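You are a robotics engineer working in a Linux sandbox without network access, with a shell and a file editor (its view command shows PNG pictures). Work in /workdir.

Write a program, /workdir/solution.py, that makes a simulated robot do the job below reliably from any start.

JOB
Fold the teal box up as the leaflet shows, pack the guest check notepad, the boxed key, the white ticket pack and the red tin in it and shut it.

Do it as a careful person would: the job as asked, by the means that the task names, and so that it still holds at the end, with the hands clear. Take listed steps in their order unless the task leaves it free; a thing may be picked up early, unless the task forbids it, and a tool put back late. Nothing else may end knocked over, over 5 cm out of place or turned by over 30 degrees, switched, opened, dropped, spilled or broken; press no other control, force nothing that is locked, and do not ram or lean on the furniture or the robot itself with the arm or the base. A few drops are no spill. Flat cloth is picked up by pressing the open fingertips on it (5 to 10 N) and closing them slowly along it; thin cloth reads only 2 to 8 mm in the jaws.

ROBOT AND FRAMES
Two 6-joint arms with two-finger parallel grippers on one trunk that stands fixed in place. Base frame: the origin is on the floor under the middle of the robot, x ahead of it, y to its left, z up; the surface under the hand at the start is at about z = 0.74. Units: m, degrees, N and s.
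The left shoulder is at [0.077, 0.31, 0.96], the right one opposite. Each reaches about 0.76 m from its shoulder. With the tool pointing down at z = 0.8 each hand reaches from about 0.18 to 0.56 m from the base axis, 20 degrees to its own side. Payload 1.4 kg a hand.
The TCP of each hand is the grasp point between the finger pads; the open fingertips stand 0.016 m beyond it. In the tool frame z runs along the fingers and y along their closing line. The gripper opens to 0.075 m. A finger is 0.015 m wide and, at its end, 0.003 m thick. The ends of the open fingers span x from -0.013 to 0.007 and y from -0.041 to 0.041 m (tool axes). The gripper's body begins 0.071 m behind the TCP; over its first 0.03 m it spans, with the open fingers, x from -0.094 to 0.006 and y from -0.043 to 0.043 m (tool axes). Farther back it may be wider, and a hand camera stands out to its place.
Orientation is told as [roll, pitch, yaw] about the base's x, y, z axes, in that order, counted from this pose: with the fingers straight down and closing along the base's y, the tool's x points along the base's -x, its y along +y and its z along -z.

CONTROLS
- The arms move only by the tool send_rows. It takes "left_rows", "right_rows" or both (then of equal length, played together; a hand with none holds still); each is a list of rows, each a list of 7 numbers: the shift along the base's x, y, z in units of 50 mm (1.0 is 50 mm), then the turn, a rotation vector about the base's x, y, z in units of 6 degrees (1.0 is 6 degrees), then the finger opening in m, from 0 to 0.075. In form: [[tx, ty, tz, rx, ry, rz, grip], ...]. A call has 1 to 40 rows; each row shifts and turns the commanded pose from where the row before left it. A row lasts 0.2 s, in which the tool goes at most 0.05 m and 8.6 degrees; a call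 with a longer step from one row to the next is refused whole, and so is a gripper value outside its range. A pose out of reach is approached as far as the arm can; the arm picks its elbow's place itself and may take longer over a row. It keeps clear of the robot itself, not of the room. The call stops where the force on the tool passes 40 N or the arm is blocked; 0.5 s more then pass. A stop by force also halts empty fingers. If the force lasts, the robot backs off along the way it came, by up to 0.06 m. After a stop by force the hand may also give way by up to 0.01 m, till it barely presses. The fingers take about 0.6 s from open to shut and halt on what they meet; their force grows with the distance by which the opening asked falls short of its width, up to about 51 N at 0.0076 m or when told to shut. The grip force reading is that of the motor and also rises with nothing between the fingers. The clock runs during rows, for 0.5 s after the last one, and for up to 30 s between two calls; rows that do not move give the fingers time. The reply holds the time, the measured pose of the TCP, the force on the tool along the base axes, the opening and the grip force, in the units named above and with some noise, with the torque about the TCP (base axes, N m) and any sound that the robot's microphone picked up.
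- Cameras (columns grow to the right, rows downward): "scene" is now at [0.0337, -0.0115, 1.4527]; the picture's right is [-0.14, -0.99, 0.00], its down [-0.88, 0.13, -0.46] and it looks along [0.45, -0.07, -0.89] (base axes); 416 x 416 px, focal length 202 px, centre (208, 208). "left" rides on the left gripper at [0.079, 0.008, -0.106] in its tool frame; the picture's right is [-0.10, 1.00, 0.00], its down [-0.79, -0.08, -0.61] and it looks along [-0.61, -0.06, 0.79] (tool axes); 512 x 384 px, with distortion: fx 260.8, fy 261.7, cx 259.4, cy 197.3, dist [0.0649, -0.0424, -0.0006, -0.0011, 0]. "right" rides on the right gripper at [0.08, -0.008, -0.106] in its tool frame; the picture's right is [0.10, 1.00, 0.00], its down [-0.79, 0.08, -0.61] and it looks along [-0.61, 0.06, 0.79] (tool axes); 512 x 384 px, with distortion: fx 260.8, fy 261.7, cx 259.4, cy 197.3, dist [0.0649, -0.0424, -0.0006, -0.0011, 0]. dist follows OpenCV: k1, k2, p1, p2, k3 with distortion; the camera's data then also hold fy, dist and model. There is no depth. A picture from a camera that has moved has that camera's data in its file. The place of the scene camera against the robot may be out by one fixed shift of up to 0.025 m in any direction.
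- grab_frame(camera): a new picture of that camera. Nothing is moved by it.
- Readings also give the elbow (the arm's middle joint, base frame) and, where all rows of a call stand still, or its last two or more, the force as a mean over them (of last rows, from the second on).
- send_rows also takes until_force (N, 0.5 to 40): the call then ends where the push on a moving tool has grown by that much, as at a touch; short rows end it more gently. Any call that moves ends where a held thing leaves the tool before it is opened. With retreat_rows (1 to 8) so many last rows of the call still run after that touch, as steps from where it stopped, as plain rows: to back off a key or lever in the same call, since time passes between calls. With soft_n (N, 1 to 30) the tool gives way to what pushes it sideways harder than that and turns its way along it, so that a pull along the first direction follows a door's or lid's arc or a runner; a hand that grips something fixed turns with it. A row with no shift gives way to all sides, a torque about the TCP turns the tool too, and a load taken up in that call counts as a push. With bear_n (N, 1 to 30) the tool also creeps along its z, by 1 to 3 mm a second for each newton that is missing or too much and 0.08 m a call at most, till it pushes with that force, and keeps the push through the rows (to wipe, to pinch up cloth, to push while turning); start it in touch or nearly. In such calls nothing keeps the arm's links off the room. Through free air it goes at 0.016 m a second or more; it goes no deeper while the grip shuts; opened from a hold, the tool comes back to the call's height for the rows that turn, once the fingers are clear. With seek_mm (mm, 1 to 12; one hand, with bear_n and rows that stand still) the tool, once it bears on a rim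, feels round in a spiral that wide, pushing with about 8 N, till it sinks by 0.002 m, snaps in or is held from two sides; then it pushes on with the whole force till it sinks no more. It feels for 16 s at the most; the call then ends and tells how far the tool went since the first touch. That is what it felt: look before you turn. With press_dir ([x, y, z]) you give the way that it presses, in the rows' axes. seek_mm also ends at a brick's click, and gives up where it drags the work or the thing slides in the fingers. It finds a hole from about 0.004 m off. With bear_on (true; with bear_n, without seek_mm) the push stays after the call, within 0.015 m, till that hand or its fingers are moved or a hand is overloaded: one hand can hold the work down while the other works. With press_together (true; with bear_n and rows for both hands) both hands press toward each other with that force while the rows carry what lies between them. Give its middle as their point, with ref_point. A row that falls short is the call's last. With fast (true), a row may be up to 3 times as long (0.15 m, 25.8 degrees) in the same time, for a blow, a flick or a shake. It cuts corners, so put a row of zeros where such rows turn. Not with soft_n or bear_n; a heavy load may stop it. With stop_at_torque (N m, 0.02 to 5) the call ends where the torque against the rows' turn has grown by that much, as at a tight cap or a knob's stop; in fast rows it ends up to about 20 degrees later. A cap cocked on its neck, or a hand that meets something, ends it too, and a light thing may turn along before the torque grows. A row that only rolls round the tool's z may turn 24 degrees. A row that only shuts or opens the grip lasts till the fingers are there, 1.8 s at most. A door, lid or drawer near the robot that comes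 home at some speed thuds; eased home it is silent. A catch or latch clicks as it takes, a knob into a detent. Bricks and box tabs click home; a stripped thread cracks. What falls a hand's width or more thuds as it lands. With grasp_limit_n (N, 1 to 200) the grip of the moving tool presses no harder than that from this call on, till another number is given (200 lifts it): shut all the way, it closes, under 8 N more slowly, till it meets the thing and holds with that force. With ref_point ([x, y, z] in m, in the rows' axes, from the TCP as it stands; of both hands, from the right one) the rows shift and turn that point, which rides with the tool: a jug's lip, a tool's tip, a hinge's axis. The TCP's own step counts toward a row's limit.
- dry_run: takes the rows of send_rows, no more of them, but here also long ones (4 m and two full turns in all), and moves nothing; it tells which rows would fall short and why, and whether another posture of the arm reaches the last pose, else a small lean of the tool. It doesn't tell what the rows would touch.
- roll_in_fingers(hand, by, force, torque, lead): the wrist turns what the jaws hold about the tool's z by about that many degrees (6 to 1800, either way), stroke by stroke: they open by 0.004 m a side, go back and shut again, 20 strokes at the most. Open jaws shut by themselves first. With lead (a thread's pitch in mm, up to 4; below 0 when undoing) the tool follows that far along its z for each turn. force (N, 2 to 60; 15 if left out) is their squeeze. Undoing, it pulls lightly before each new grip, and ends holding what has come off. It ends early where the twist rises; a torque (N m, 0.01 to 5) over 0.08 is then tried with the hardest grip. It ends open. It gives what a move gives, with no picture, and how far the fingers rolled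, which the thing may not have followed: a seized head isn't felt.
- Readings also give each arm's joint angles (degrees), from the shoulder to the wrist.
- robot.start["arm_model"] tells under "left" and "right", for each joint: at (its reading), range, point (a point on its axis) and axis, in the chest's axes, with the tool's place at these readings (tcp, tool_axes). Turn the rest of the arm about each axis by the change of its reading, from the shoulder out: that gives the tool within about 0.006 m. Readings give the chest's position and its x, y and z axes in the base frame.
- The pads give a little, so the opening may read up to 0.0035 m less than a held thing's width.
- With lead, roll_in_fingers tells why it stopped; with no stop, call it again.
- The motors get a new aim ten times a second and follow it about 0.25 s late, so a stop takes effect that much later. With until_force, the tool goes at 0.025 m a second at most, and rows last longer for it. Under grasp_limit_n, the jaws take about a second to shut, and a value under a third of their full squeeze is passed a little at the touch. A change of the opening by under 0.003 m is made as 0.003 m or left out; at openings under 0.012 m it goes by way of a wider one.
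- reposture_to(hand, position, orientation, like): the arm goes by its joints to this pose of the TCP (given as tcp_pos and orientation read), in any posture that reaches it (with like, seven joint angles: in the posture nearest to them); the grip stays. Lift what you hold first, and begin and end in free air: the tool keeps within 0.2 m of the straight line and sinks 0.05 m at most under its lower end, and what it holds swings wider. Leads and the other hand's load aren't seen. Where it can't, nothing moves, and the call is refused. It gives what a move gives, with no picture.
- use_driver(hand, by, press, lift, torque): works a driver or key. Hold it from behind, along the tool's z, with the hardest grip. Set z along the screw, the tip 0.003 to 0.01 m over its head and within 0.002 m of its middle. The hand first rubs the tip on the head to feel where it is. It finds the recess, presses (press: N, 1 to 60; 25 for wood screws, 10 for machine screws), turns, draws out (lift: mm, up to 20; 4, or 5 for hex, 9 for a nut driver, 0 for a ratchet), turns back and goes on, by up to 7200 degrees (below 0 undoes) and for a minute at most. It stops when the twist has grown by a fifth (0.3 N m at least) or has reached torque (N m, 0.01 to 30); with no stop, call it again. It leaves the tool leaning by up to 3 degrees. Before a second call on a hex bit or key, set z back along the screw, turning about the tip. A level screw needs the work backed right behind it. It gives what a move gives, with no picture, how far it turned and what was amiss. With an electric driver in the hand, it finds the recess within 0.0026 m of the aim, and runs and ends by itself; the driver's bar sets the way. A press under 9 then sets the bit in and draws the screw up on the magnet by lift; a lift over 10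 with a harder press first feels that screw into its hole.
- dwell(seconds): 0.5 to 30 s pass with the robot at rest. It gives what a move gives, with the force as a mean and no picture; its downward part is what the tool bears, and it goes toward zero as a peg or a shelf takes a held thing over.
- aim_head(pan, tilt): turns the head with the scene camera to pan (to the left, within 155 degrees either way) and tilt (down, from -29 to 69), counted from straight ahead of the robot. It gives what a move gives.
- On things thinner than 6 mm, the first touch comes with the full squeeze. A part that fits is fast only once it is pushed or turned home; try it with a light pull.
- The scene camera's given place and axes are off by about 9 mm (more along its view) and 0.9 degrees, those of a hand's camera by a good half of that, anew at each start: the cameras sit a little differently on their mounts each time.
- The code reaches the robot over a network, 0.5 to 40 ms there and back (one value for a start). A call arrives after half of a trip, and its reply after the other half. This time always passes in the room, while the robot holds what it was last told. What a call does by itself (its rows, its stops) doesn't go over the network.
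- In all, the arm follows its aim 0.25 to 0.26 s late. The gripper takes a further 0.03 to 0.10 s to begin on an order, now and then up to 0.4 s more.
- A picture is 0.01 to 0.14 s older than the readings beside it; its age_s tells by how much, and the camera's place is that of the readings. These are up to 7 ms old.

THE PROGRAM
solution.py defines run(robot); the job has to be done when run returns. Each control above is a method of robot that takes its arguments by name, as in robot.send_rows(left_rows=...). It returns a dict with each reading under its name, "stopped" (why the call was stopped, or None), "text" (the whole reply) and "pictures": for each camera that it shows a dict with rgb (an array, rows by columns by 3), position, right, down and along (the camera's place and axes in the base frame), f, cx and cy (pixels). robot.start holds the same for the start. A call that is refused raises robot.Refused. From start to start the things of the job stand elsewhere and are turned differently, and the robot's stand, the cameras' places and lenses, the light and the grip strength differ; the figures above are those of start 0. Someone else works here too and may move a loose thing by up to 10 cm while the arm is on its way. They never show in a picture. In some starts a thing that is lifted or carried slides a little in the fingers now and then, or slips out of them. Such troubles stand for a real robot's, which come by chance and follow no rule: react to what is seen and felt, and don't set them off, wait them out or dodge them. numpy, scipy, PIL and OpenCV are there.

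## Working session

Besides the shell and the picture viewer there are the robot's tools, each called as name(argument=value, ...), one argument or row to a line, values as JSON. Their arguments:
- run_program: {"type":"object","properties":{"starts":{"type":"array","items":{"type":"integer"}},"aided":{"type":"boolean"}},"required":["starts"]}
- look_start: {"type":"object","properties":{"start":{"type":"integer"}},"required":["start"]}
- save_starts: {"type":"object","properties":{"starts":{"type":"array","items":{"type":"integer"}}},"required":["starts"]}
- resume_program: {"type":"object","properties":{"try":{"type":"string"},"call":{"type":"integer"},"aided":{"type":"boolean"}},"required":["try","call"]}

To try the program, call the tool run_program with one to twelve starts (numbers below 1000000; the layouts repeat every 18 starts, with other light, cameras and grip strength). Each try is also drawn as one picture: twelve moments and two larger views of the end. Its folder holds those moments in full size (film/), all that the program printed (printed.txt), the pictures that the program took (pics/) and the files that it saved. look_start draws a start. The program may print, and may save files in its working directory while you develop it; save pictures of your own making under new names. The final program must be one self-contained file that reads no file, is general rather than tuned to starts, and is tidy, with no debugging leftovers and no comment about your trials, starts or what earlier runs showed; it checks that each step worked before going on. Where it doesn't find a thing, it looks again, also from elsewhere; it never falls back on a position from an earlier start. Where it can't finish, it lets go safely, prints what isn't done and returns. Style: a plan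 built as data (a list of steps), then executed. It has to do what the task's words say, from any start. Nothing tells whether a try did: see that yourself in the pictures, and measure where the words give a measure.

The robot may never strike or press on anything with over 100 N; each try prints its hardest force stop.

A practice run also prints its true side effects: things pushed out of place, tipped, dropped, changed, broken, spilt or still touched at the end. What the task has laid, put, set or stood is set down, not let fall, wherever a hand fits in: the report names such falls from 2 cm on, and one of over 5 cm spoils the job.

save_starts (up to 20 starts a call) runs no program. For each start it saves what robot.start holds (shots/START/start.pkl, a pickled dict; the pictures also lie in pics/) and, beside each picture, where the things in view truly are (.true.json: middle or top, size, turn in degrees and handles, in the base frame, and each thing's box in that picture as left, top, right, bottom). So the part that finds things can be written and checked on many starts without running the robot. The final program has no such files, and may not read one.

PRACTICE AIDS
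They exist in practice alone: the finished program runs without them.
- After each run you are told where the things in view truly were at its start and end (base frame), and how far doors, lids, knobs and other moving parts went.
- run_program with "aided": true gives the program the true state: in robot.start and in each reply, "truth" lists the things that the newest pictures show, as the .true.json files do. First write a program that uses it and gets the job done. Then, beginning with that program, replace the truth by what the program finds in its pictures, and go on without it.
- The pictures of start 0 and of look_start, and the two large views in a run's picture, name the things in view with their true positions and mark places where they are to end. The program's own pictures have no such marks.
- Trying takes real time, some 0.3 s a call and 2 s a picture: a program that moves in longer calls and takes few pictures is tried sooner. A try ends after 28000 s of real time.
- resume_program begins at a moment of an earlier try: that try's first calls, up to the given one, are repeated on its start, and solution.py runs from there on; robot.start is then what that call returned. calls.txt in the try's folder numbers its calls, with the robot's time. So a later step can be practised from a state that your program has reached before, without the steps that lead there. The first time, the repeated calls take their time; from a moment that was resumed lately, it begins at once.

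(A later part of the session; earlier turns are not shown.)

```bash
cd /workdir && cat src/plan.py src/job.py
```

```text
def survey(job):
    """Calibrates on the flat box and maps the table."""
    job.box, views = calibrate(job.rig)
    job.mats = {camera: mat_colour(views[camera], job.box) for camera in views}
    job.rig.table = Table(views['scene'][-1], job.mats['scene'], job.box, {})


def find_things(job):
    """Finds the things, and maps the table again without them."""
    rig = job.rig
    for name in SLOTS:
        locate(job, name)
    rig.park(*HANDS)
    rig.aim_head(*HEAD_POSES[0])
    rig.table = Table(rig.look('scene'), job.mats['scene'], job.box, job.things)


def let_go(job):
    """Opens the hands where they are, draws them back from the work and parks them."""
    rig = job.rig
    for hand in ('right', 'left'):
        if rig.pose(hand)[2, 3] < TABLE + .17:
            rig.move({hand: [rig.pose(hand)]}, grip={hand: min(rig.gap(hand) + .02, OPEN)}, rest=2)
            back = rig.pose(hand) @ frame(None, -.03 * EZ)
            rig.move({hand: [back, shifted(back, .04 * EZ)]}, step=.02)
        try:
            rig.park(hand)
        except Failed:
            rig.call('reposture_to', hand=hand, position=rig.park_pose(hand)[:3, 3].tolist(), orientation=[0, 0, 30 * SIDE[hand]])
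            rig.aim[hand] = rig.read_pose(hand)


PLAN = [('find the box', survey, ()),
        ('find the things', find_things, ()),
        ('fold up one side', fold_side, (1,)),
        ('turn the box so that its lid is on the left', turn_lid_left, ()),
        ('fold up the other side', fold_side, (2,)),
        ('loosen the inner wall', loosen_inner_wall, ()),
        ('turn in the ears', fold_ears, ()),
        ('fold up the front wall and roll the inner wall over the ears', fold_front, ()),
        ('fold up the first wing', fold_panel, ('wing-',)),
        ('fold up the second wing', fold_panel, ('wing+',)),
        ('fold up the flap', fold_panel, ('flap',)),
        ('fold up the back wall', fold_back, ()),
        ('lay the box ready', lay_ready, ()),
        *((f'pack the {name}', pack, (name,)) for name in SLOTS),
        ('shut the lid', shut, ())]
ATTEMPTS = 4


def carry_out(job, step, arguments):
    """Does a step. After a failure the hands let go, the box is looked at anew and the step is tried again."""
    for attempt in range(ATTEMPTS):
        try:
            if attempt:
                let_go(job)
            if attempt and job.mats:
                job.observe()
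            return step(job, *arguments)
        except (Failed, ValueError) as failure:
            note('failed', job, failure)
            if attempt == ATTEMPTS - 1:
                raise
            print(f'Trying again: {failure}.')


def run(robot):
    job = Job(robot)
    for k, (_, step, arguments) in enumerate(PLAN):
        try:
            carry_out(job, step, arguments)
        except Exception as failure:
            print(f'Stopped: {failure}. Not done: ' + '; '.join(what for what, _, _ in PLAN[k:]) + '.')
            with contextlib.suppress(Failed):
                let_go(job)
            return
    print('The box is folded, packed and shut.')


HERE = np.eye(4)[None]
SPAN = {'side': WALL, 'front': WALL, 'inner': INNER_Y - INNER_END, 'wing': WING_X - LID_X, 'flap': FLAP_END - LID_END}


def crease_frame(box, name, along=0.0):
    """Axes on a crease: x the way its panel points when flat, y along the crease, z off the panel it hangs on."""
    parent, point, axis, _ = PANELS[name]
    return box.frames[parent] @ frame(np.column_stack([np.cross(EZ, axis), -axis, EZ]), point + along * np.abs(axis))


def polar(radius, degrees):
    return radius * np.array([np.cos(np.radians(degrees)), np.sin(np.radians(degrees))])


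class Stance:
    """The right hand over a crease, its jaws closing across it. Places are (outward, up) from the crease;
    side tells how far outward of the jaws' middle the fingertip lies that is meant."""

    def __init__(self, box, name, along, slant, flip):
        self.name, self.along, self.slant, self.flip = name, along, slant, flip
        self.length = SPAN[name.rstrip('+-')]
        self.anchor(box)

    def anchor(self, box):
        self.K = crease_frame(box, self.name, self.along)

    def point(self, place):
        return apply(self.K, [place[0], 0, place[1]])

    def pose(self, lean, place, side=0.0):
        R = self.K[:3, :3] @ rot(EY, -lean) @ rot(EX, self.slant) @ axes(-EZ, self.flip * EY)
        return tip_pose(R, self.point(place), self.flip * side)

    def pressing(self, force, lean, place, side=0.0, spot=None):
        outward, up = (0, -force) if np.isscalar(force) else force
        spot = (0, self.flip * side, TIP) if spot is None else spot
        return loaded('right', self.pose(lean, place, side), self.K[:3, :3] @ [outward, 0, up], spot)

    def spanning(self, inner, outer):
        """Lean, place and opening that put the two fingertips at these places."""
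        apart = np.subtract(outer, inner)
        return np.degrees(np.arctan2(apart[1], apart[0])), inner + apart / 2, min(np.linalg.norm(apart), OPEN)

    def tip(self, rig, side=0.0):
        return apply(inv(self.K) @ rig.pose('right'), [0, self.flip * side, TIP])[::2]

    def lean(self, rig):
        return self.spanning(self.tip(rig), self.tip(rig, .01))[0]


class Way:
    """One way of doing something: the hand, the poses that decide it, how awkward it is, how far the hand keeps off
    the card, the points that it presses on, of which the first has to have the table under it, and how hard it presses."""

    def __init__(self, how, hand, poses, cost=0.0, room=np.inf, rests=(), force=0.0):
        self.how, self.hand, self.cost, self.room, self.force = how, hand, cost, room, force
        self.poses, self.rests = np.array(poses), np.array(rests)


class Job:
    """The robot, and what it knows of the box and the things."""

    def __init__(self, robot):
        self.rig = Rig(robot)
        self.box, self.doubts, self.views, self.measured = None, (), [], {}
        self.mats, self.things, self.missed, self.dragged, self.brought = {}, {}, {}, [], set()

    def right(self, path=(), gap=None, **options):
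        """A move of the right hand alone."""
        return self.rig.move({'right': path} if len(path) else {}, None if gap is None else {'right': gap}, **options)

    def holds_card(self, least=.0005, most=.004):
        return least < self.rig.gap('right') < most

    def expect(self, angles, *doubts):
        """Notes how the creases should stand after what comes next, and how they may stand instead."""
        self.box, self.doubts = self.box.bent(angles), doubts

    def shift_box(self, T):
        """Notes a new place of the box, and so of what is in it."""
        move = T @ inv(self.box.T)
        self.things = {name: move @ place if inside(self.box, place) else place for name, place in self.things.items()}
        self.box = self.box.at(T)

    def observe(self, *cameras):
        """Finds the box again from the head and from these hands, and settles the doubts about its creases.
        If it is not as expected, it is sought farther off, then with its lid a little higher or lower, then with every crease in doubt."""
        views = self.views = [self.rig.look(camera) for camera in ('scene', *cameras)]
        for turn, span, limp in ((12, .05, ()), (45, .15, ()), (45, .15, ('back', 'lid'))):
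            loose = set(limp).union(*self.doubts)
            box, share, best = self.best_fit([self.box.bent(angles) for angles in ({}, *self.doubts)], loose, turn, span)
            if share > .42:
                break
        else:
            for name in NAMES[1:]:
                box = gauged(views, box, name, np.arange(0, 100, 6), 8)
            loose = {name for name in NAMES[1:] if abs(box.angles[name] - self.box.angles[name]) > 8}
            box, share, best = self.best_fit([box], loose, 12, .05)
            if share < (.42 if loose or self.doubts else .3):
                raise Failed('the box does not look as it should')
        seen = {n: box.angles[n] for n in loose if best or abs(box.angles[n] - self.box.angles[n]) > 8}
        if cameras:
            self.doubts = ()
        elif seen:
            self.doubts = (*self.doubts, {n: self.box.angles[n] for n in seen})
        self.box, self.measured = self.box.bent(seen), box.angles
        self.shift_box(level(*box.T[:2, 3], yaw_of(box.T)))

    def best_fit(self, states, loose, turn, span):
        """Fits each state of the box to the last pictures. Gives the best fit, the share of its edges that was met, and its number."""
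        sigma = {n: 8 if n in loose else 3 if abs(angle) > 3 else .5 for n, angle in self.box.angles.items()}

        def fitted(start):
            return fit_box(self.views, start, (.015, .015, .0015, .4, .4, 5), sigma, (20, 14, 10, 7, 5, 4, 3, 3))[:2]

        outlined = [place_by_outline(self.views[0], state, range(-turn, turn + 1, 3), span)[0] for state in states]
        found = [max(fitted(state), fitted(other), key=lambda fit: fit[1]) for state, other in zip(states, outlined)]
        near = max(found, key=lambda fit: fit[1])[0]
        fits = [max(fit, fitted(state.at(near.T)), key=lambda fit: fit[1]) for state, fit in zip(states, found)]
        best = int(np.argmax([evidence(self.views, box) + .3 * overlap(self.views, box) + 10 * (k == 0) for k, (box, _) in enumerate(fits)]))
        note('observe', self, [view.camera for view in self.views[1:]], fits, best)
        return *fits[best], best

    def merit(self, way, moves=HERE):
        """How good a way is after each of these moves of what it works on. It is far below zero where it cannot be done."""
        poses = moves[:, None] @ way.poses
        room, cost = np.minimum(self.rig.room(way.hand, poses, 2.2 * way.force).min(1), way.room), way.cost
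        if len(way.rests):
            rests = apply_all(moves, way.rests)
            inset = 1000 * self.rig.table.inset(rests)
            room, cost = np.minimum(room, inset[:, 0]), cost + 4 * (inset.min(1) < 0) + 8 * (self.off_things(rests).min(1) < .02)
        stretch = np.maximum(60 - inverse(way.hand, poses)[..., 2].min(1), 0)
        return np.minimum(room, 12) - cost - stretch / 5 - 100 * (room < 0)

    def best(self, ways, what):
        way = max(ways, key=lambda way: self.merit(way)[0], default=None)
        note('choose', self, what, way)
        if way is None or self.merit(way)[0] < -50:
            raise Failed(f'no hand gets at {what}')
        return way

    def choose(self, ways, what):
        return self.best(ways, what).how

    def places(self, yaws):
        """Places for the box on the free part of the table."""
        front = self.rig.table.front
        places = np.array([level(x, y, yaw) for x in np.arange(front + .06, front + .28, .015)
                           for y in np.arange(-.46, -.15, .02) for yaw in yaws])
        return places[self.lying_room(places) > 0]

    def rims_at(self, places):
        return apply_all(places @ inv(self.box.T), rim_points(self.box)[::3])

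    def lying_room(self, places):
        """By how many millimetres the box would keep off the obstacles at these places, and far enough on the table.
        With its lid in the air it rests on the back of its floor alone, which then may hardly jut over the edge."""
        table, jut = self.rig.table, .04 if self.box.angles['back'] < 10 else .01
        floor = apply_all(places @ inv(self.box.T), self.box.corners('floor'))
        return 1000 * np.min([table.clearance(self.rims_at(places)).min(1) - .008, table.inset(floor).min(1) + jut, self.off_beam(places)], 0)

    def off_beam(self, places):
        """How far what stands up of the box would keep from the beam that carries the arms."""
        rims = self.rims_at(places)
        return np.where(rims[..., 2] > TABLE + .025, rims[..., 0] - BEAM[:, 0].max() - .015, 1).min(1)

    def loose_things(self):
        """The things that are not in the box."""
        return {name: T for name, T in self.things.items() if not inside(self.box, T)}

    def off_things(self, points):
        """How far points keep from the loose things."""
        table = self.rig.table
        return table.read(table.distance([footprint(name, T) for name, T in self.loose_things().items()]), points)


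def slide_path(start, goal):
    """The box's places on a straight slide. It turns so that its lid never points away from the robot."""
    first, last = ((yaw_of(T) + 80) % 360 - 80 for T in (start, goal))
    count = int(max(abs(last - first) / 8, np.linalg.norm(goal[:3, 3] - start[:3, 3]) / .03)) + 2
    return np.array([level(x, y, yaw) for x, y, yaw in np.linspace([*start[:2, 3], first], [*goal[:2, 3], last], count)])


@functools.lru_cache(1)
def raised_lid(box):
    return rim_points(box, ('lid', 'flap', 'wing-', 'wing+'), .06)


def handle_ways(box, sides=SIDES):
    """A side wall is held leaning out a little: pushed in, it would stay so and be in the way of the lid's wing."""
    for name, slant, flip in itertools.product(sides, (0, 15, -15), (1, -1)):
        if box.angles[name] > 60:
            s = Stance(box, name, 0, slant, flip)
            poses = [s.pose(-2.5, (.001, up)) for up in (.03, .11)]
            yield Way(s, 'right', poses, abs(slant) / 5, clear_of(raised_lid(box), poses, .056))


def slide(job, goal, sides=SIDES):
    """Takes the box by a side wall and slides it to a place, or as far toward it as one grip allows."""
    rig, path = job.rig, slide_path(job.box.T, goal)
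    rig.park('left')
    clear_away(job, path)
    moves = path @ inv(job.box.T)
    merits = {way: np.minimum.accumulate(job.merit(way, moves)) for way in handle_ways(job.box, sides)}
    count = max((np.sum(merit > -50) for merit in merits.values()), default=0)
    if count < 2 and job.brought:
        raise Failed('no hand gets at a side wall')
    if count < 2:
        return nudge(job, (goal - job.box.T)[:3, 3])
    way = max(merits, key=lambda way: merits[way][count - 1])
    note('slide', job, way, path[count - 1])
    rig.travel({'right': way.poses[1]}, grip={'right': .056}, height=TABLE + .19, rest=1)
    job.observe('right')
    way.how.anchor(job.box)
    job.right([way.how.pose(-2.5, (.001, .03))], step=.025, rest=1)
    job.right(gap=0, grasp_limit_n=200, rest=2)
    if not job.holds_card():
        raise Failed('the side wall is not between the fingers')
    job.right(moves[1:count] @ way.poses[0], step=.015, turn=4, rest=2)
    job.shift_box(path[count - 1])
    rig.make_up('right', moves[count - 1] @ way.poses[0])
    job.right(gap=.035, rest=1)
    job.right([moves[count - 1] @ way.poses[1]], rest=2)
    job.observe('right')


def nudge(job, shift):
    """Shifts a box that has no wall to take it by, with the fingertips pressed on its floor."""
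    rig, ways = job.rig, []
    for x, y, spin in itertools.product((0, -.04, .04, -.07, .07), (0, -.04, .04), (0, 90, -90)):
        point = apply(job.box.T, [x, y, CARD])
        T = tip_pose(leaning('right', point, 0, 0, spin), point)
        ways.append(Way(T, 'right', [T, shifted(T, shift), shifted(T, .07 * EZ)], 50 * np.hypot(x, y),
                        clear_of(rim_points(job.box, above=.008), [T], .03), [point], 12))
    T = job.choose(ways, 'the box to shift it')
    note('nudge', job, shift)
    rig.travel({'right': shifted(T, .015 * EZ)}, grip={'right': .03})
    job.right([T], step=.006)
    job.right([loaded('right', T, -9 * EZ)], step=.015, rest=1)
    job.right([loaded('right', shifted(T, share * shift), 4 * unit(shift) - 9 * EZ) for share in np.linspace(0, 1, 6)], step=.012, rest=2)
    job.shift_box(shifted(job.box.T, (rig.pose('right') - T)[:3, 3] * (1, 1, 0)))
    job.right([shifted(rig.pose('right'), z * EZ) for z in (0, .07)], rest=1)
    job.observe('right')


def arrange(job, *needs, aside=0):
    """Sees to it that the box lies where each need, a list of ways, can be met well, with no thing in the way.
    Aside tells how much it counts that the box leaves the table between the arms free."""
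    origin, needs = inv(job.box.T), [[way for way in need if way.room > 0] for need in needs]
    if not all(needs):
        raise Failed('the card leaves the hand no room')

    def worth(places):
        merit = np.min([np.max([job.merit(way, places @ origin) for way in need], 0) for need in needs], 0)
        rims = job.rims_at(places)
        hindrance = 5 * (job.off_things(rims).min(1) < .015) + aside * np.maximum(rims[..., 1].max(1) + .15, 0)
        return np.minimum(merit, 9) + np.clip(job.lying_room(places), -20, 15) / 5 - hindrance - 50 * (job.off_beam(places) < -.01)

    has_handle = any(handle_ways(job.box))
    if worth(job.box.T[None]) < (9 if has_handle else -5):
        places = job.places(range(-30, 46, 5) if has_handle else [yaw_of(job.box.T)])
        worths = worth(places)
        for least in (2.5, 5, 7, 9, 12):
            moves = inv(job.box.T) @ places
            effort = 8 * np.linalg.norm(moves[:, :2, 3], axis=1) + np.arccos(np.clip(moves[:, 0, 0], -1, 1))
            gains = worths - worth(job.box.T[None]) - effort
            note('arrange', job, worth(job.box.T[None]), worths, gains, places)
            if gains.max(initial=0) < least:
                break
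            slide(job, places[gains.argmax()])
    clear_away(job, [job.box.T])


def turn_lid_left(job):
    """A box that lies with its lid to the right is first turned crosswise, with the lid toward the robot."""
    for _ in range(3):
        if abs(yaw_of(job.box.T)) < 105:
            return
        places = job.places([90])
        rooms = [min(job.lying_room(slide_path(job.box.T, place)[2:]).min(), 15) for place in places]
        inset = job.rig.table.inset(places[:, :3, 3])
        slide(job, places[np.argmax(rooms - 100 * abs(inset - .14) - 40 * abs(places[:, 1, 3] + .28))])
    raise Failed('the box would not turn round')
```

```bash
cd /workdir && cat src/shut.py src/rig.py; cat build.sh final.sh
```

```text
LID = LID_END - LID_Y
SHUT = {'back': 89, 'lid': 91, 'flap': 88}
HALF, TUCKED = 57, 117
PUSHED = {'back': 88, 'lid': HALF}

# How the lid may stand once it has been pushed at and let go.
AJAR = {'back': 84, 'lid': 60, 'flap': 53}, {'back': 70, 'lid': 50}, {'back': 53, 'lid': 50}, {'back': 50, 'lid': 30}, {'back': 42, 'lid': 5}


def on_lid(lid, radius, down=0.0, flap=90, back=90):
    """(outward, up) from the front wall's crease: a spot on the lid's outside, or so far down the flap's."""
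    way = 180 - back - lid
    place = np.array([-2 * HY, 0]) + polar(LID_Y - HY, 180 - back) + polar(radius, way)
    return place + (polar(down, way - flap) + polar(CARD / 2, way - flap + 90) if down else polar(CARD / 2, way + 90))


def push_path(s, box, scoop):
    """One finger goes behind the lid's end and pushes it up and over, till the flap nears the front wall."""
    def behind(back, lid, off=0.0):
        lean = np.interp(back + lid, (25, 95, 150), (scoop, 10, 5))
        slope = min(180 - back - lid, 90 + lean)
        return s.pose(lean, on_lid(lid, LID, back=back) - polar(.02, slope) + polar(off, slope + 90), -OPEN / 2)

    start = box.angles['back'], box.angles['lid']
    upright = 88, max(start[1], 8)
    states = np.vstack([np.linspace(start, upright, 5), np.linspace(upright, (90, HALF), 4)[1:]])
    return [behind(*start, .018) @ frame(None, -back * EZ) for back in (.075, 0)] + [behind(*state) for state in states]


def pinching(lid, radius, flap, down):
    """The two fingertips' places: one on the lid, the other on the flap."""
    return np.array([on_lid(lid, radius), on_lid(lid, LID, down, flap)])


def tuck_tips(box, bend=TUCKED):
    """Ways for the fingertips: the outer one bends the flap in, both lead it behind the front wall, and the outer one lets go."""
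    start = on_lid(HALF, .122)
    bending = [(HALF, .122, 10, .036)] * int(box.angles['flap'] < 45) + [(HALF, .119, 45, .036), (HALF, .116, 65, .037), (HALF, .113, 85, .037)]
    bending += [(HALF, .11, 102, .036)] + [(HALF, .108, bend, .035)] * 2
    leading = [(65, .108, bend, .033), (72, .107, bend, .028), (78, .106, bend - 7, .02)]
    return ([np.array([start, start + polar(OPEN, 5)])] + [pinching(*state) for state in bending], [pinching(*state) for state in leading],
            [np.array([on_lid(80, .106), outer]) for outer in ((.003, .068), (.02, .086))])


def shut_ways(box):
    for slant, flip in itertools.product((0, 15, -15, 25, -25, 32), (1, -1)):
        s = Stance(box, 'front', 0, slant, flip)
        tuck = [s.pose(*s.spanning(*tips)[:2]) for way in tuck_tips(box) for tips in way]
        for scoop in (30, 20):
            yield Way((s, scoop), 'right', push_path(s, box, scoop) + tuck, abs(slant) / 5 + (30 - scoop) / 5)


def brace_ways(box, spare=.015):
    """The left hand's fingertips behind the back wall, so that the box cannot give way; with so much reach to spare."""
    for lean, flip in itertools.product((45, 50, 53, 38), (1, -1)):
        point = apply(box.T, [0, HY + .001 + .006 * np.cos(np.radians(lean)), .04])
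        T = tip_pose(box.T[:3, :3] @ rot(EX, -lean) @ axes(-EZ, flip * EY), point)
        poses = [shifted(T, box.T[:3, :3] @ [0, .035, .015]), T]
        yield Way(poses, 'left', poses + [shifted(T, -spare * box.T[:3, 1])], abs(lean - 50) / 10 + (flip < 0))


def spread_sides(job):
    """Lets the lid spring back, and draws both side walls outward to make room for its wings."""
    place = job.box.T
    job.expect({'back': 36, 'lid': 12}, *AJAR)
    job.right([shifted(job.rig.pose('right'), .06 * EZ)], step=.01)
    job.rig.park('right')
    job.observe()
    for name in SIDES:
        slide(job, place, [name])


def push_lid(job):
    """Ends with a fingertip on the lid, which stands two thirds shut. Gives the hand's stance."""
    rig = job.rig
    s, scoop = job.choose(shut_ways(job.box), 'the lid')
    rig.travel({'right': push_path(s, job.box, scoop)[0]}, grip={'right': OPEN}, height=TABLE + .25, rest=2)
    job.observe('right')
    if job.box.angles['lid'] < 10:
        job.box = gauged(job.views, job.box, 'back', np.arange(10, 56, 2), -3)
    s.anchor(job.box)
    path, before = push_path(s, job.box, scoop), {name: job.box.angles[name] for name in PUSHED}
    job.expect(PUSHED, before, *AJAR[2:])
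    job.right(path, step=.015, rest=2)
    trace(job, s, 'pushed', True)
    if rig.pose('right')[2, 3] > path[-1][2, 3] + .012:
        spread_sides(job)
        raise Failed('a wing caught on a side wall')
    job.observe('right')
    job.expect({}, before, *AJAR)
    if job.box.angles['back'] < 75:
        raise Failed('the lid did not come up with the finger')
    s.anchor(job.box)
    return s


def follow(job, s, way, lag):
    """Takes the fingertips along a way, making up for what the flap's spring holds the soft arm back. Gives that lag."""
    for a, b in zip(way, way[1:]):
        spans = [s.spanning(*tips) for tips in np.linspace(a, b, 4)[1:]]
        job.right([s.pose(lean, place + lag) for lean, place, _ in spans], [gap for _, _, gap in spans], rest=1, grasp_limit_n=200)
        miss = b[1] - s.tip(job.rig, job.rig.gap('right') / 2)
        trace(job, s, f'tuck {(1000 * miss).round()} {(1000 * lag).round()}', True)
        lag = np.clip(lag + .8 * miss, (-.016, -.006), .004)
    return lag


def tuck(job, s):
    """Gets the flap behind the front wall. If its edge lands on the wall, it is lifted and bent farther."""
    bending, leading, leaving = tuck_tips(job.box)
    lag = follow(job, s, bending, np.zeros(2))
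    for bend in (TUCKED + 6, TUCKED + 12, None):
        lag = follow(job, s, bending[-1:] + leading, lag)
        if s.tip(job.rig, job.rig.gap('right') / 2)[1] < leading[-1][1, 1] + .007 or not bend:
            break
        last = leading[-1]
        bending, leading, _ = tuck_tips(job.box, bend)
        lag = follow(job, s, [last] + bending[-2:], lag)
    spans = [s.spanning(*tips) for tips in leaving]
    job.right([s.pose(lean, place) for lean, place, _ in spans], [gap for _, _, gap in spans], step=.006, rest=1)
    trace(job, s, 'left', True)


def shut(job):
    """Pushes the lid over, tucks its flap in behind the front wall and lowers it."""
    rig = job.rig
    rig.park(*HANDS)
    job.observe()
    if job.box.angles['lid'] > 82:
        return
    arrange(job, shut_ways(job.box), brace_ways(job.box))
    s = push_lid(job)
    away, behind = job.choose(brace_ways(job.box, 0), 'the back wall')
    rig.travel({'left': away}, grip={'left': .06}, height=TABLE + .08)
    rig.move({'left': [behind]}, step=.015, rest=1)
    job.expect(AJAR[0], *AJAR[1:], {**AJAR[0], 'flap': 25}, SHUT)
    tuck(job, s)
    lowering = [s.pose(12, on_lid(lid, .106), -rig.gap('right') / 2) for lid in (84, 91)]
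    job.right(lowering, step=.005, rest=2)
    rig.call('dwell', seconds=15)
    trace(job, s, 'lowered', True)
    job.right([shifted(lowering[-1], up * EZ) for up in (.01, .09)], step=.01, rest=2)
    rig.move({'left': [away]})
    rig.park('left')
    rig.call('dwell', seconds=10)
    job.observe('right')
    rig.park('right')
    if job.box.angles['lid'] < 82:
        raise Failed('the lid did not stay shut')


class Failed(Exception):
    """A step that did not come off."""


class Rig:
    """The two arms and the cameras. Its poses are real ones: the motors' readings put right by the calibration."""

    def __init__(self, robot):
        self.robot = robot
        self.reply = robot.start
        self.table, self.head, self.clicks = None, None, 0
        self.forget_calibration()
        self.aim = {h: self.read_pose(h) for h in HANDS}
        self.grip = {h: float(np.clip(self.gap(h), 0, OPEN)) for h in HANDS}

    def forget_calibration(self):
        self.offsets = {h: np.zeros(6) for h in HANDS}
        self.bases = {h: np.eye(4) for h in HANDS}
        self.mounts = {camera: np.eye(4) for camera in (*HANDS, 'scene')}

    def call(self, control, **arguments):
        try:
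            self.reply = {**self.reply, 'stopped': None, 'heard': '', **getattr(self.robot, control)(**arguments)}
        except self.robot.Refused as refusal:
            raise Failed(f'{control} was refused: {refusal}') from None
        self.clicks += str(self.reply['heard']).count('click')
        return self.reply

    def gap(self, hand):
        return self.reply[hand + '_finger_gap']

    def force(self, hand):
        return np.array(self.reply[hand + '_contact_force'])

    def torque(self, hand):
        return np.array(self.reply[hand + '_wrist_torque'])

    def read_pose(self, hand):
        R = Rot.from_euler('xyz', self.reply[hand + '_orientation'], degrees=True).as_matrix()
        return frame(R @ DOWN, self.reply[hand + '_tcp_pos'])

    def to_real(self, hand, T):
        q = inverse(hand, T)
        return self.bases[hand] @ forward(hand, q + sag(q) + self.offsets[hand])

    def motor_angles(self, hand, poses, reach=np.inf):
        q = inverse(hand, inv(self.bases[hand]) @ poses, reach) - self.offsets[hand]
        return q - sag(q)

    def to_motor(self, hand, T):
        """The pose to ask the motors for, held within their range."""
        return forward(hand, np.clip(self.motor_angles(hand, T, REACH), *(Q_RANGE + (1, -1)).T))

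    def pose(self, hand):
        return self.to_real(hand, self.read_pose(hand))

    def target(self, hand):
        return self.to_real(hand, self.aim[hand])

    def joints(self, hand):
        return inverse(hand, self.pose(hand))

    def room(self, hand, poses, spare=0.0):
        """By how many degrees poses keep within the arm's range, or by how many millimetres off what stands on the table."""
        room = joint_room(hand, self.motor_angles(hand, poses), spare)
        if self.table is None:
            return room
        return np.minimum(room, 1000 * self.table.clearance(apply_all(poses, HAND_OUTLINE)).min(-1))

    def rows_to(self, stations, step, turn):
        """Cuts the way from the hands' aims through the stations into pieces of one row each."""
        last, rows = {h: self.aim[h] for h in stations[0]}, []
        for station in stations:
            length = max(max(np.linalg.norm(T[:3, 3] - last[h][:3, 3]) / step, np.linalg.norm(turn_between(last[h], T)) / turn)
                         for h, (T, _) in station.items())
            pieces = max(int(np.ceil(length - 1e-6)), 1)
            rows += [{h: (blend(last[h], T, (k + 1) / pieces), gap) for h, (T, gap) in station.items()} for k in range(pieces)]
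            last = {h: T for h, (T, _) in station.items()}
        return rows

    def send(self, rows, options):
        """Plays rows. Gives how many of them were begun."""
        arguments = {}
        for h in rows[0]:
            poses = [self.aim[h]] + [row[h][0] for row in rows]
            arguments[h + '_rows'] = [np.r_[(B - A)[:3, 3] / .05, turn_between(A, B) / 6, row[h][1]].tolist()
                                      for A, B, row in zip(poses, poses[1:], rows)]
        reply = self.call('send_rows', **arguments, **options)
        short = [h for h in rows[0] if f'{h} hand out of reach' in reply['text']]
        cause = reply['stopped'] or (reply['text'].partition('out of reach')[2] if short else '')
        done = min(int(re.search(r'row (\d+)|$', cause)[1] or len(rows)), len(rows))
        for h, (T, gap) in rows[done - 1].items():
            self.aim[h], self.grip[h] = T, gap
        if reply['stopped']:
            self.aim = {h: self.read_pose(h) for h in HANDS}
        for h in rows[0] if reply['stopped'] else short:
            self.take_up(h, self.read_pose(h))
        self.reply['stopped'] = reply['stopped']
        return done

    def take_up(self, hand, T):
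        """Rows only tell changes, and after a stop it is not known what they start from: this sets the hand's aim outright."""
        self.aim[hand] = T
        with contextlib.suppress(Failed):
            self.call('reposture_to', hand=hand, position=T[:3, 3].tolist(), like=self.reply[hand + '_joint angles'],
                      orientation=Rot.from_matrix(T[:3, :3] @ DOWN).as_euler('xyz', degrees=True).tolist())

    def move(self, paths, grip=None, step=0.04, turn=7.0, rest=0, **options):
        """Takes the hands through lists of poses, in step with each other. Tells whether they got to the end.

        A hand's grip is one opening, or one for each of its poses."""
        hands, count = {*paths, *(grip or {})}, max(map(len, paths.values()), default=1)
        ways = {h: [self.to_motor(h, T) for T in paths.get(h, ())] or [self.aim[h]] for h in HANDS}
        gaps = {h: np.broadcast_to({**self.grip, **(grip or {})}[h], count) for h in HANDS}
        stations = [{h: (ways[h][min(i, len(ways[h]) - 1)], float(gaps[h][i])) for h in HANDS} for i in range(count)]
        rows = self.rows_to(stations + stations[-1:] * rest, step, turn)
        while rows:
            done = self.send([{h: row[h] for h in hands} for row in rows[:40]], options)
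            stopped = self.reply['stopped']
            if stopped and 'left the tool' not in stopped:
                return False
            if stopped:
                hands, done = HANDS, min(done, len(rows) - 1)
            rows = rows[done:] and self.rows_to(rows[done:], step, turn)
        return True

    def make_up(self, hand, T):
        """Makes up for what the soft arm has stayed short of a pose, along the table."""
        for _ in range(2):
            miss = (T - self.pose(hand))[:3, 3] * (1, 1, 0)
            if np.linalg.norm(miss) > .002:
                self.move({hand: [shifted(self.target(hand), np.clip(.8 * miss, -.012, .012))]}, rest=1)

    def route(self, hand, T, height):
        """A way through free air: ease off whatever the hand presses on, straight up to a height, over by the joints, straight down."""
        pressing = np.linalg.norm((self.target(hand) - self.pose(hand))[:3, 3]) > .015
        start = self.pose(hand) if pressing else self.target(hand)
        height = min(height, max(start[2, 3], T[2, 3])) if np.linalg.norm((T - start)[:2, 3]) < .04 else height
        up, down = ([shifted(end, EZ * rise) for rise in np.linspace(0, most, int(np.ceil(most / .045)) + 1)]
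                    for end in (start, T) for most in [max(height - end[2, 3], 0)])
        a, b = (np.clip(inverse(hand, way[-1], REACH), *Q_RANGE.T) for way in (up, down))
        count = int(max(np.abs(b - a).max() / 7, np.linalg.norm(down[-1][:3, 3] - up[-1][:3, 3]) / .035)) + 1
        s = np.linspace(0, 1, count + 1)[1:, None]

        def over(reach_first):
            share = s + reach_first * s * (1 - s) * (-1, 1, 1, 1, -1, -1)
            return [shifted(P, EZ * max(height - P[2, 3], 0)) for q in a + (b - a) * share for P in [forward(hand, q)]]

        best = max(map(over, (0, 1, -1)), key=lambda way: self.room(hand, np.array(way[:-1])).min(initial=20) if count > 1 else 0)
        return [start] * 3 * int(pressing) + up[1:] + best[:-1] + down[::-1]

    def travel(self, targets, height=TABLE + .13, **options):
        if not self.move({h: self.route(h, T, height) for h, T in targets.items()}, step=.048, turn=8.4, **options):
            raise Failed(f"an arm was stopped on its way: {self.reply['stopped']}")
        if any(np.linalg.norm((T - self.pose(h))[:3, 3]) > .04 for h, T in targets.items()):
            raise Failed('an arm did not get where it was sent')

    def park_pose(self, hand):
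        return frame(rot(EZ, 30 * SIDE[hand]) @ DOWN, [.24, .45 * SIDE[hand], 1.0])

    def park(self, *hands):
        away = [h for h in hands if np.linalg.norm((self.target(h) - self.park_pose(h))[:3, 3]) > .03]
        if away:
            self.travel({h: self.park_pose(h) for h in away}, height=TABLE + .19)

    def aim_head(self, pan, tilt):
        if self.head != (pan, tilt):
            self.call('aim_head', pan=pan, tilt=tilt)
            self.head = (pan, tilt)

    def look(self, camera):
        view = View(self.call('grab_frame', camera=camera)['pictures'][camera])
        view.camera, view.told = camera, view.T
        view.tool = self.read_pose(camera) if camera in HANDS else None
        view.T = self.camera_pose(view)
        view.free &= 1 - view.covered([BEAM], 3)
        for hand in HANDS:
            parts = arm_parts(hand, self.joints(hand), self.gap(hand))
            view.free &= 1 - view.covered(parts[:FINGER_PARTS + 1] if hand == camera else parts, 4 if camera == 'scene' else 7)
        return view

    def camera_pose(self, view):
        if view.tool is None:
            return view.told @ self.mounts['scene']
        return self.to_real(view.camera, view.tool) @ inv(view.tool) @ view.told @ self.mounts[view.camera]
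#!/bin/bash
# build.sh [EXPERIMENT [RUN CALL [STEP]]]
cd /workdir/src; cat $(cat ORDER) dev.py $1 > ../solution.py
python3 - "$2" "$3" "$4" >> ../solution.py <<'P'
import sys,pickle,glob,base64,zlib,numpy as np
if sys.argv[1]:
    n=int(sys.argv[2]);a=dict(pickle.load(open((glob.glob(f'/workdir/runs/{sys.argv[1]}/log.pkl') or glob.glob(f'/workdir/runs/{sys.argv[1]}*/log.pkl'))[0],'rb'))[n-1]['after'],n=n)
    if a['table']: a['table']={k:(v.astype(np.float16).astype(np.float32) if getattr(v,'ndim',0)==2 and v.dtype==float else v) for k,v in a['table'].items() if k!='cells'}
    if sys.argv[3]: a['step']=int(sys.argv[3])
    print('\n\nRESUME =',repr(base64.b64encode(zlib.compress(pickle.dumps(a))).decode()))
else: print('\n\nRESUME = None')
P
python3 -m py_compile ../solution.py
#!/bin/bash
cd /workdir/src; cat $(cat ORDER) | grep -v '^ *\(note\|trace\)(' > ../solution.py
cd ..; python3 -m py_compile solution.py && grep -n "note(\|trace(\|say(" solution.py; wc -l solution.py
```

```bash
cd /workdir && cat tmp/t4.py; cat tmp/t3.py; ls runs | tail -15; grep -h "carry" runs/097*/dev.txt | cut -c1-170 | head -70
```

```text
import sys,re; sys.path.insert(0,'tmp')
from lib import *
import numpy as np
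G=load(*CORE); globals().update(G)
np.set_printoptions(precision=1,suppress=True,linewidth=200)
rows=[]
for d in sorted(glob.glob('runs/089*')+glob.glob('runs/092*')+glob.glob('runs/094*')+glob.glob('runs/086*')):
    L=pickle.load(open(d+'/log.pkl','rb')); txt=open(d+'/dev.txt').read().split('\n')
    for i,r in enumerate(L):
        st=r['stack']
        if r['control']=='send_rows' and 'lower' in st and 'set_down' in st and 'lower' not in L[i+1]['stack']:
            a=r['after']; hand='right' if 'right_rows' in r['args'] else 'left'
            rig=replay(G,r,a); P=rig.pose(hand); tg=shifted(rig.to_real(hand,a['aim'][hand]),.006*EZ)
            c=[l for l in txt if ' carry ' in l and int(l.split()[0][1:])<=i][-1]
            m=re.search(r'carry (.*) (left|right) (-?\d+) cost',c)
            box=Box(*a['box'])
            if not inside(box,P): continue
            w=SIZES[m[1]][1]+.006
            rim=rim_points(box,above=.008); th=[apply(T,top_points(n)) for n,T in a['things'].items() if n!=m[1]]
            rows.append((1000*(P[2,3]-tg[2,3]),d[5:8],d[-4:],m[1],m[3],clear_of(rim,[tg],w),clear_of(np.vstack(th),[tg],w),clear_of(rim,[P],w),(inv(box.T)@tg)[:3,0],np.array(r[hand+'_contact_force'])))
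for x in sorted(rows,key=lambda x:-x[0])[:16]+[None]+sorted(rows,key=lambda x:x[5])[:14]:
    print(x and f'dz {x[0]:5.1f} {x[1]} {x[2]} {x[3]:20s} {x[4]:>4s} rim {x[5]:5.1f} things {x[6]:5.1f} rim at rest {x[7]:5.1f} toolx {x[8]} F {x[9]}')
import sys,re; sys.path.insert(0,'tmp')
from lib import *
import numpy as np
G=load(*CORE); globals().update(G)
np.set_printoptions(precision=1,suppress=True,linewidth=200)
for d in sorted(glob.glob('runs/'+sys.argv[1]+'*')):
    L=pickle.load(open(d+'/log.pkl','rb')); txt=open(d+'/dev.txt').read().split('\n')
    out=[]
    for i,r in enumerate(L):
        st=r['stack']
        if r['control']=='send_rows' and 'lower' in st and 'set_down' in st and 'lower' not in L[i+1]['stack']:
            a=r['after']; hand='right' if 'right_rows' in r['args'] else 'left'
            rig=replay(G,r,a); P=rig.pose(hand); tg=rig.to_real(hand,a['aim'][hand])
            c=[l for l in txt if ' carry ' in l and int(l.split()[0][1:])<=i][-1]
            m=re.search(r'carry (.*) (left|right) (-?\d+) cost',c)
            box=Box(*a['box'])
            if not inside(box,P): continue
            nxt=[x for x in L[i:i+6] if 'after' in x and x['control']=='grab_frame']
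            T=nxt[0]['after']['things'][m[1]] if nxt else None
            k=next(j for j in range(i,len(L)) if L[j].get('after',{}).get('step',99)>a['step'])
            T=L[k]['after']['things'][m[1]]; B=Box(*L[k]['after']['box'])
            e=((inv(B.T)@T)[:2,3]-SLOTS[m[1]][:2])*1000
            out.append(f"{m[1].split()[-1][:4]}{int(m[3]):4d} dz{1000*(P[2,3]-tg[2,3])-6:5.1f} e{e[0]:4.0f}{e[1]:3.0f}")
    print(d[5:8],d[-4:],' | '.join(out))
094_start1053
095_start1046
096_start1046
097_start1039
097_start1040
097_start1041
097_start1042
097_start1043
097_start1044
097_start1057
097_start1058
097_start1059
097_start1060
097_start1064
097_start1071
#358   ! stop ['roll_inner', 'fold_front', 'carry_out'] stopped in row 3 (right hand): the held thing left the tool; the commanded pose is now the measured one []
#361   ! stop ['roll_inner', 'fold_front', 'carry_out'] stopped in row 2 (right hand): the held thing left the tool; the commanded pose is now the measured one []
#635  carry guest check notepad right 0 cost 0.0 room 99 merit 6.6 (0.369,0.123,122) -> (0.329,-0.368,-174)
#640  carry guest check notepad right 0 cost 0.0 room 99 merit 11.9 (0.367,0.051,116) -> (0.330,-0.368,6)
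#658  carry boxed key right 0 cost 0.0 room 99 merit 11.0 (0.255,0.081,92) -> (0.335,-0.421,7)
#676  carry white ticket pack right 20 cost 4.0 room 99 merit 6.9 (0.466,0.026,90) -> (0.335,-0.421,7)
#696  carry red tin left 0 cost 0.0 room 99 merit 39.0 (0.501,0.142,-8) -> (0.250,0.090,0)
#708  carry red tin right -10 cost 2.0 room 99 merit 10.0 (0.242,0.096,-8) -> (0.328,-0.364,7)
#320   ! stop ['roll_inner', 'fold_front', 'carry_out'] stopped in row 2 (right hand): the held thing left the tool; the commanded pose is now the measured one []
#556  carry guest check notepad right 30 cost 6.0 room 99 merit 6.0 (0.375,0.166,72) -> (0.401,-0.307,26)
#589  carry boxed key left 0 cost 0.0 room 99 merit 39.0 (0.366,0.262,178) -> (0.255,0.040,90)
#601  carry boxed key right 0 cost 0.0 room 99 merit 12.0 (0.257,0.037,90) -> (0.426,-0.359,26)
#620  carry white ticket pack left 20 cost 4.0 room 99 merit 35.0 (0.541,0.112,146) -> (0.255,0.040,90)
#632  carry white ticket pack right 0 cost 0.0 room 99 merit 12.0 (0.257,0.038,90) -> (0.426,-0.359,26)
#651  carry red tin right 30 cost 6.0 room 99 merit -6.4 (0.459,0.167,-8) -> (0.401,-0.307,26)
#42  carry guest check notepad left 0 cost 0.0 room 99 merit 17.2 (0.447,0.124,0) -> (0.465,0.240,0)
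#348   ! stop ['roll_inner', 'fold_front', 'carry_out'] stopped in row 3 (right hand): the held thing left the tool; the commanded pose is now the measured one []
#351   ! stop ['roll_inner', 'fold_front', 'carry_out'] stopped in row 2 (right hand): the held thing left the tool; the commanded pose is now the measured one []
#546  carry guest check notepad left 0 cost 0.0 room 99 merit 33.2 (0.471,0.239,0) -> (0.415,0.090,30)
#558  carry guest check notepad right 20 cost 4.0 room 99 merit 7.5 (0.415,0.096,28) -> (0.398,-0.268,31)
#579  carry boxed key right 10 cost 2.0 room 99 merit 8.6 (0.310,0.129,62) -> (0.429,-0.318,31)
#597  carry white ticket pack left 30 cost 6.0 room 99 merit 32.1 (0.615,0.145,2) -> (0.315,0.115,-30)
#602  carry white ticket pack left 30 cost 6.0 room 99 merit 32.1 (0.615,0.145,2) -> (0.315,0.115,-30)
#614  carry white ticket pack right 0 cost 0.0 room 99 merit 11.5 (0.314,0.116,150) -> (0.428,-0.317,31)
#633  carry red tin left 20 cost 4.0 room 99 merit 33.7 (0.597,0.230,-8) -> (0.290,0.115,-90)
#645  carry red tin right 0 cost 0.0 room 99 merit 12.0 (0.285,0.118,-8) -> (0.398,-0.268,121)
#312   ! stop ['roll_inner', 'fold_front', 'carry_out'] stopped in row 3 (right hand): the held thing left the tool; the commanded pose is now the measured one []
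#316   ! stop ['roll_inner', 'fold_front', 'carry_out'] stopped in row 2 (right hand): the held thing left the tool; the commanded pose is now the measured one []
#551  carry guest check notepad right 30 cost 9.2 room 99 merit 0.3 (0.462,0.156,64) -> (0.364,-0.343,11)
#569  carry boxed key right 30 cost 6.0 room 99 merit 6.0 (0.328,0.160,108) -> (0.374,-0.400,11)
#587  carry white ticket pack left 0 cost 0.0 room 99 merit 36.9 (0.553,0.192,70) -> (0.315,0.040,30)
#599  carry white ticket pack right 0 cost 0.0 room 99 merit 12.0 (0.304,0.043,30) -> (0.375,-0.402,12)
#645  carry red tin left 0 cost 0.0 room 99 merit 39.0 (0.503,0.133,-8) -> (0.290,0.115,-90)
#657  carry red tin right 0 cost 0.0 room 99 merit 12.0 (0.279,0.122,-8) -> (0.363,-0.346,12)
#319   ! stop ['roll_inner', 'fold_front', 'carry_out'] stopped in row 2 (right hand): the held thing left the tool; the commanded pose is now the measured one []
#574  carry guest check notepad left 0 cost 0.0 room 99 merit 34.0 (0.438,0.210,76) -> (0.340,0.015,30)
#586  carry guest check notepad right 0 cost 0.0 room 99 merit 12.0 (0.339,0.015,30) -> (0.414,-0.303,26)
#605  carry boxed key right 30 cost 6.0 room 99 merit 6.0 (0.318,0.167,114) -> (0.438,-0.355,25)
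#623  carry white ticket pack left 20 cost 4.0 room 99 merit 35.0 (0.570,0.220,172) -> (0.315,0.090,150)
#635  carry white ticket pack right 0 cost 0.0 room 99 merit 12.0 (0.312,0.090,152) -> (0.438,-0.354,25)
#654  carry red tin right 30 cost 6.0 room 99 merit -8.9 (0.550,0.077,-8) -> (0.413,-0.302,25)
#458   ! stop ['roll_inner', 'fold_front', 'carry_out'] stopped in row 3 (right hand): the held thing left the tool; the commanded pose is now the measured one []
#462   ! stop ['roll_inner', 'fold_front', 'carry_out'] stopped in row 2 (right hand): the held thing left the tool; the commanded pose is now the measured one []
#691  carry guest check notepad left 10 cost 2.0 room 99 merit 30.7 (0.527,0.179,18) -> (0.485,0.065,60)
#703  carry guest check notepad right 30 cost 9.2 room 99 merit 2.4 (0.479,0.069,62) -> (0.399,-0.304,26)
#714  carry guest check notepad right 30 cost 9.2 room 99 merit -0.5 (0.555,0.046,62) -> (0.399,-0.304,26)
#734  carry boxed key right 30 cost 6.0 room 99 merit 6.0 (0.403,0.141,82) -> (0.423,-0.355,25)
#764  carry white ticket pack left 20 cost 4.0 room 99 merit 35.0 (0.551,0.133,158) -> (0.360,0.090,120)
#776  carry white ticket pack right 0 cost 0.0 room 99 merit 12.0 (0.360,0.090,120) -> (0.424,-0.356,-155)
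#795  carry red tin left 0 cost 0.0 room 99 merit 39.0 (0.400,0.255,-8) -> (0.335,0.090,-90)
#807  carry red tin right 0 cost 0.0 room 99 merit 12.0 (0.330,0.093,-8) -> (0.399,-0.303,116)
#347   ! stop ['roll_inner', 'fold_front', 'carry_out'] stopped in row 2 (right hand): the held thing left the tool; the commanded pose is now the measured one []
#592  carry guest check notepad right 0 cost 0.0 room 99 merit 6.8 (0.369,0.124,122) -> (0.334,-0.351,-180)
#610  carry boxed key right 0 cost 0.0 room 99 merit 10.9 (0.255,0.081,92) -> (0.334,-0.409,0)
#628  carry white ticket pack right 20 cost 5.0 room 99 merit 6.9 (0.459,0.025,82) -> (0.335,-0.409,0)
#648  carry red tin left 0 cost 0.0 room 99 merit 39.0 (0.501,0.142,-8) -> (0.380,0.040,-120)
#660  carry red tin right 0 cost 0.0 room 99 merit 12.0 (0.380,0.040,-8) -> (0.334,-0.349,91)
#299   ! stop ['roll_inner', 'fold_front', 'carry_out'] stopped in row 2 (right hand): the held thing left the tool; the commanded pose is now the measured one []
#521  carry guest check notepad right 30 cost 6.0 room 99 merit 6.0 (0.380,0.166,70) -> (0.403,-0.303,25)
#554  carry boxed key left 0 cost 0.0 room 99 merit 39.0 (0.370,0.262,-2) -> (0.260,0.040,-90)
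#566  carry boxed key right 0 cost 0.0 room 99 merit 12.0 (0.254,0.035,88) -> (0.428,-0.355,25)
#585  carry white ticket pack left 20 cost 4.0 room 99 merit 35.0 (0.547,0.111,146) -> (0.310,0.090,150)
#590  carry white ticket pack left 30 cost 6.0 room 99 merit 31.5 (0.633,0.164,164) -> (0.310,0.065,90)
#602  carry white ticket pack right 0 cost 0.0 room 99 merit 12.0 (0.307,0.068,92) -> (0.429,-0.355,25)
#621  carry red tin right 30 cost 6.0 room 99 merit -3.8 (0.460,0.166,-8) -> (0.405,-0.302,25)
#42  carry guest check notepad left 0 cost 0.0 room 99 merit 17.7 (0.441,0.123,0) -> (0.340,0.240,0)
#308   ! stop ['roll_inner', 'fold_front', 'carry_out'] stopped in row 2 (right hand): the held thing left the tool; the commanded pose is now the measured one []
#526  carry guest check notepad left 0 cost 3.2 room 99 merit 33.8 (0.343,0.238,0) -> (0.365,0.065,-120)
#538  carry guest check notepad right 10 cost 2.0 room 99 merit 10.0 (0.355,0.065,60) -> (0.435,-0.308,16)
#557  carry boxed key right 10 cost 2.0 room 99 merit 8.7 (0.309,0.129,62) -> (0.451,-0.364,16)
```

```bash
cd /workdir && sed -i "s#glob.glob('runs/086\*')#glob.glob('runs/086*')+glob.glob('runs/097*')#" tmp/t4.py && sed -i 's/\[:16\]+\[None\]+sorted(rows,key=lambda x:x\[5\])\[:14\]/[:12]+[None]+[x for x in sorted(rows,key=lambda x:x[5]) if int(x[4])<0]/' tmp/t4.py && python3 tmp/t4.py; grep -h " carry [a-z]" runs/097_start1060/dev.txt | cut -c1-170
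```

```text
dz  18.0 094 1053 red tin               -30 rim   2.1 things   0.3 rim at rest  15.8 toolx [0.  0.9 0.5] F [-0.3  0.5  8.8]
dz  16.4 094 1046 red tin               -30 rim   2.1 things   0.9 rim at rest  14.7 toolx [-0.   0.9  0.5] F [-1.3  0.8  9.3]
dz  14.6 097 1060 boxed key             -20 rim  -3.9 things   1.6 rim at rest   0.6 toolx [-0.9 -0.   0.3] F [-1.4 -1.   7.8]
dz   5.3 086 1006 red tin                 0 rim  24.8 things   2.0 rim at rest  26.2 toolx [-0.9  0.5  0. ] F [-0.6 -0.3  3.6]
dz   4.6 089 1025 white ticket pack       0 rim  13.7 things   2.0 rim at rest  14.1 toolx [-1. -0.  0.] F [0.2 1.  3.9]
dz   4.2 092 1031 white ticket pack       0 rim  13.7 things   2.0 rim at rest  13.9 toolx [-1. -0.  0.] F [-0.9  0.5  4.6]
dz   4.2 092 1029 white ticket pack       0 rim  13.7 things   2.0 rim at rest  12.6 toolx [-1. -0.  0.] F [0.3 0.  4.6]
dz   4.0 086 1017 guest check notepad    30 rim  -1.5 things  30.0 rim at rest   5.6 toolx [-0.9  0.  -0.5] F [-1.3  0.   2.4]
dz   3.7 092 1035 guest check notepad    30 rim  12.3 things  30.0 rim at rest  16.8 toolx [-0.9  0.  -0.5] F [-2.  -1.1  6.2]
dz   3.5 086 1010 red tin               -20 rim   7.1 things   3.0 rim at rest   8.5 toolx [0.5 0.8 0.3] F [-2.7  0.4  5.9]
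dz   3.5 092 1028 red tin               -20 rim   7.1 things   2.1 rim at rest   8.7 toolx [0.5 0.8 0.3] F [-1.1  1.2  6.3]
dz   3.1 092 1028 white ticket pack       0 rim  13.7 things   2.0 rim at rest  14.5 toolx [-1. -0.  0.] F [-0.5  0.7  4.7]
None
dz  14.6 097 1060 boxed key             -20 rim  -3.9 things   1.6 rim at rest   0.6 toolx [-0.9 -0.   0.3] F [-1.4 -1.   7.8]
dz  -0.2 086 1014 boxed key             -10 rim  -1.3 things   5.2 rim at rest  -0.9 toolx [-1.  -0.   0.2] F [-1.6  0.5  3.5]
dz   1.7 086 1013 boxed key             -10 rim  -1.3 things   1.6 rim at rest  -0.7 toolx [-1.  -0.   0.2] F [1.  0.3 2.1]
dz  18.0 094 1053 red tin               -30 rim   2.1 things   0.3 rim at rest  15.8 toolx [0.  0.9 0.5] F [-0.3  0.5  8.8]
dz  16.4 094 1046 red tin               -30 rim   2.1 things   0.9 rim at rest  14.7 toolx [-0.   0.9  0.5] F [-1.3  0.8  9.3]
dz   2.8 092 1038 white ticket pack     -20 rim   3.5 things   2.8 rim at rest   5.0 toolx [-0.9 -0.   0.3] F [ 0.  -0.6  3.2]
dz   1.6 089 1020 white ticket pack     -20 rim   3.5 things   3.2 rim at rest   5.0 toolx [-0.9 -0.   0.3] F [-0.6 -0.4  1.2]
dz   3.5 092 1028 red tin               -20 rim   7.1 things   2.1 rim at rest   8.7 toolx [0.5 0.8 0.3] F [-1.1  1.2  6.3]
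dz   3.5 086 1010 red tin               -20 rim   7.1 things   3.0 rim at rest   8.5 toolx [0.5 0.8 0.3] F [-2.7  0.4  5.9]
dz  -1.4 097 1071 red tin               -10 rim  13.1 things   3.1 rim at rest  12.7 toolx [-0.9 -0.5  0.2] F [-0.7 -0.5  1.8]
dz  -0.7 097 1039 red tin               -10 rim  17.0 things   2.5 rim at rest  16.6 toolx [-0.9  0.5  0.2] F [ 1.2 -0.1  2.8]
dz   0.0 092 1038 red tin               -10 rim  17.0 things   3.5 rim at rest  17.3 toolx [-0.9  0.5  0.2] F [-1.3 -0.7  0.6]
dz  -0.1 092 1036 red tin               -10 rim  17.0 things   3.1 rim at rest  18.1 toolx [-0.9  0.5  0.2] F [-0.4  0.5  2.8]
dz  -0.6 089 1018 red tin               -10 rim  17.0 things   2.6 rim at rest  17.0 toolx [-0.9  0.5  0.2] F [ 0.   0.3 -0.2]
#204  carry boxed key left 0 cost 0.0 room 99 merit 17.8 (0.328,0.159,110) -> (0.340,0.190,180)
#527  carry guest check notepad right 30 cost 9.2 room 99 merit 0.3 (0.462,0.156,64) -> (0.415,-0.265,29)
#545  carry boxed key right -20 cost 4.0 room 99 merit 0.4 (0.345,0.189,0) -> (0.440,-0.313,-152)
#564  carry white ticket pack left 0 cost 0.0 room 99 merit 36.7 (0.552,0.192,68) -> (0.315,0.115,150)
#576  carry white ticket pack right 0 cost 0.0 room 99 merit 11.4 (0.312,0.118,148) -> (0.441,-0.313,-152)
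#607  carry red tin left 30 cost 6.0 room 99 merit 30.3 (0.643,0.187,-8) -> (0.315,0.115,-60)
#619  carry red tin right 0 cost 0.0 room 99 merit 11.9 (0.315,0.116,-8) -> (0.414,-0.262,28)
```

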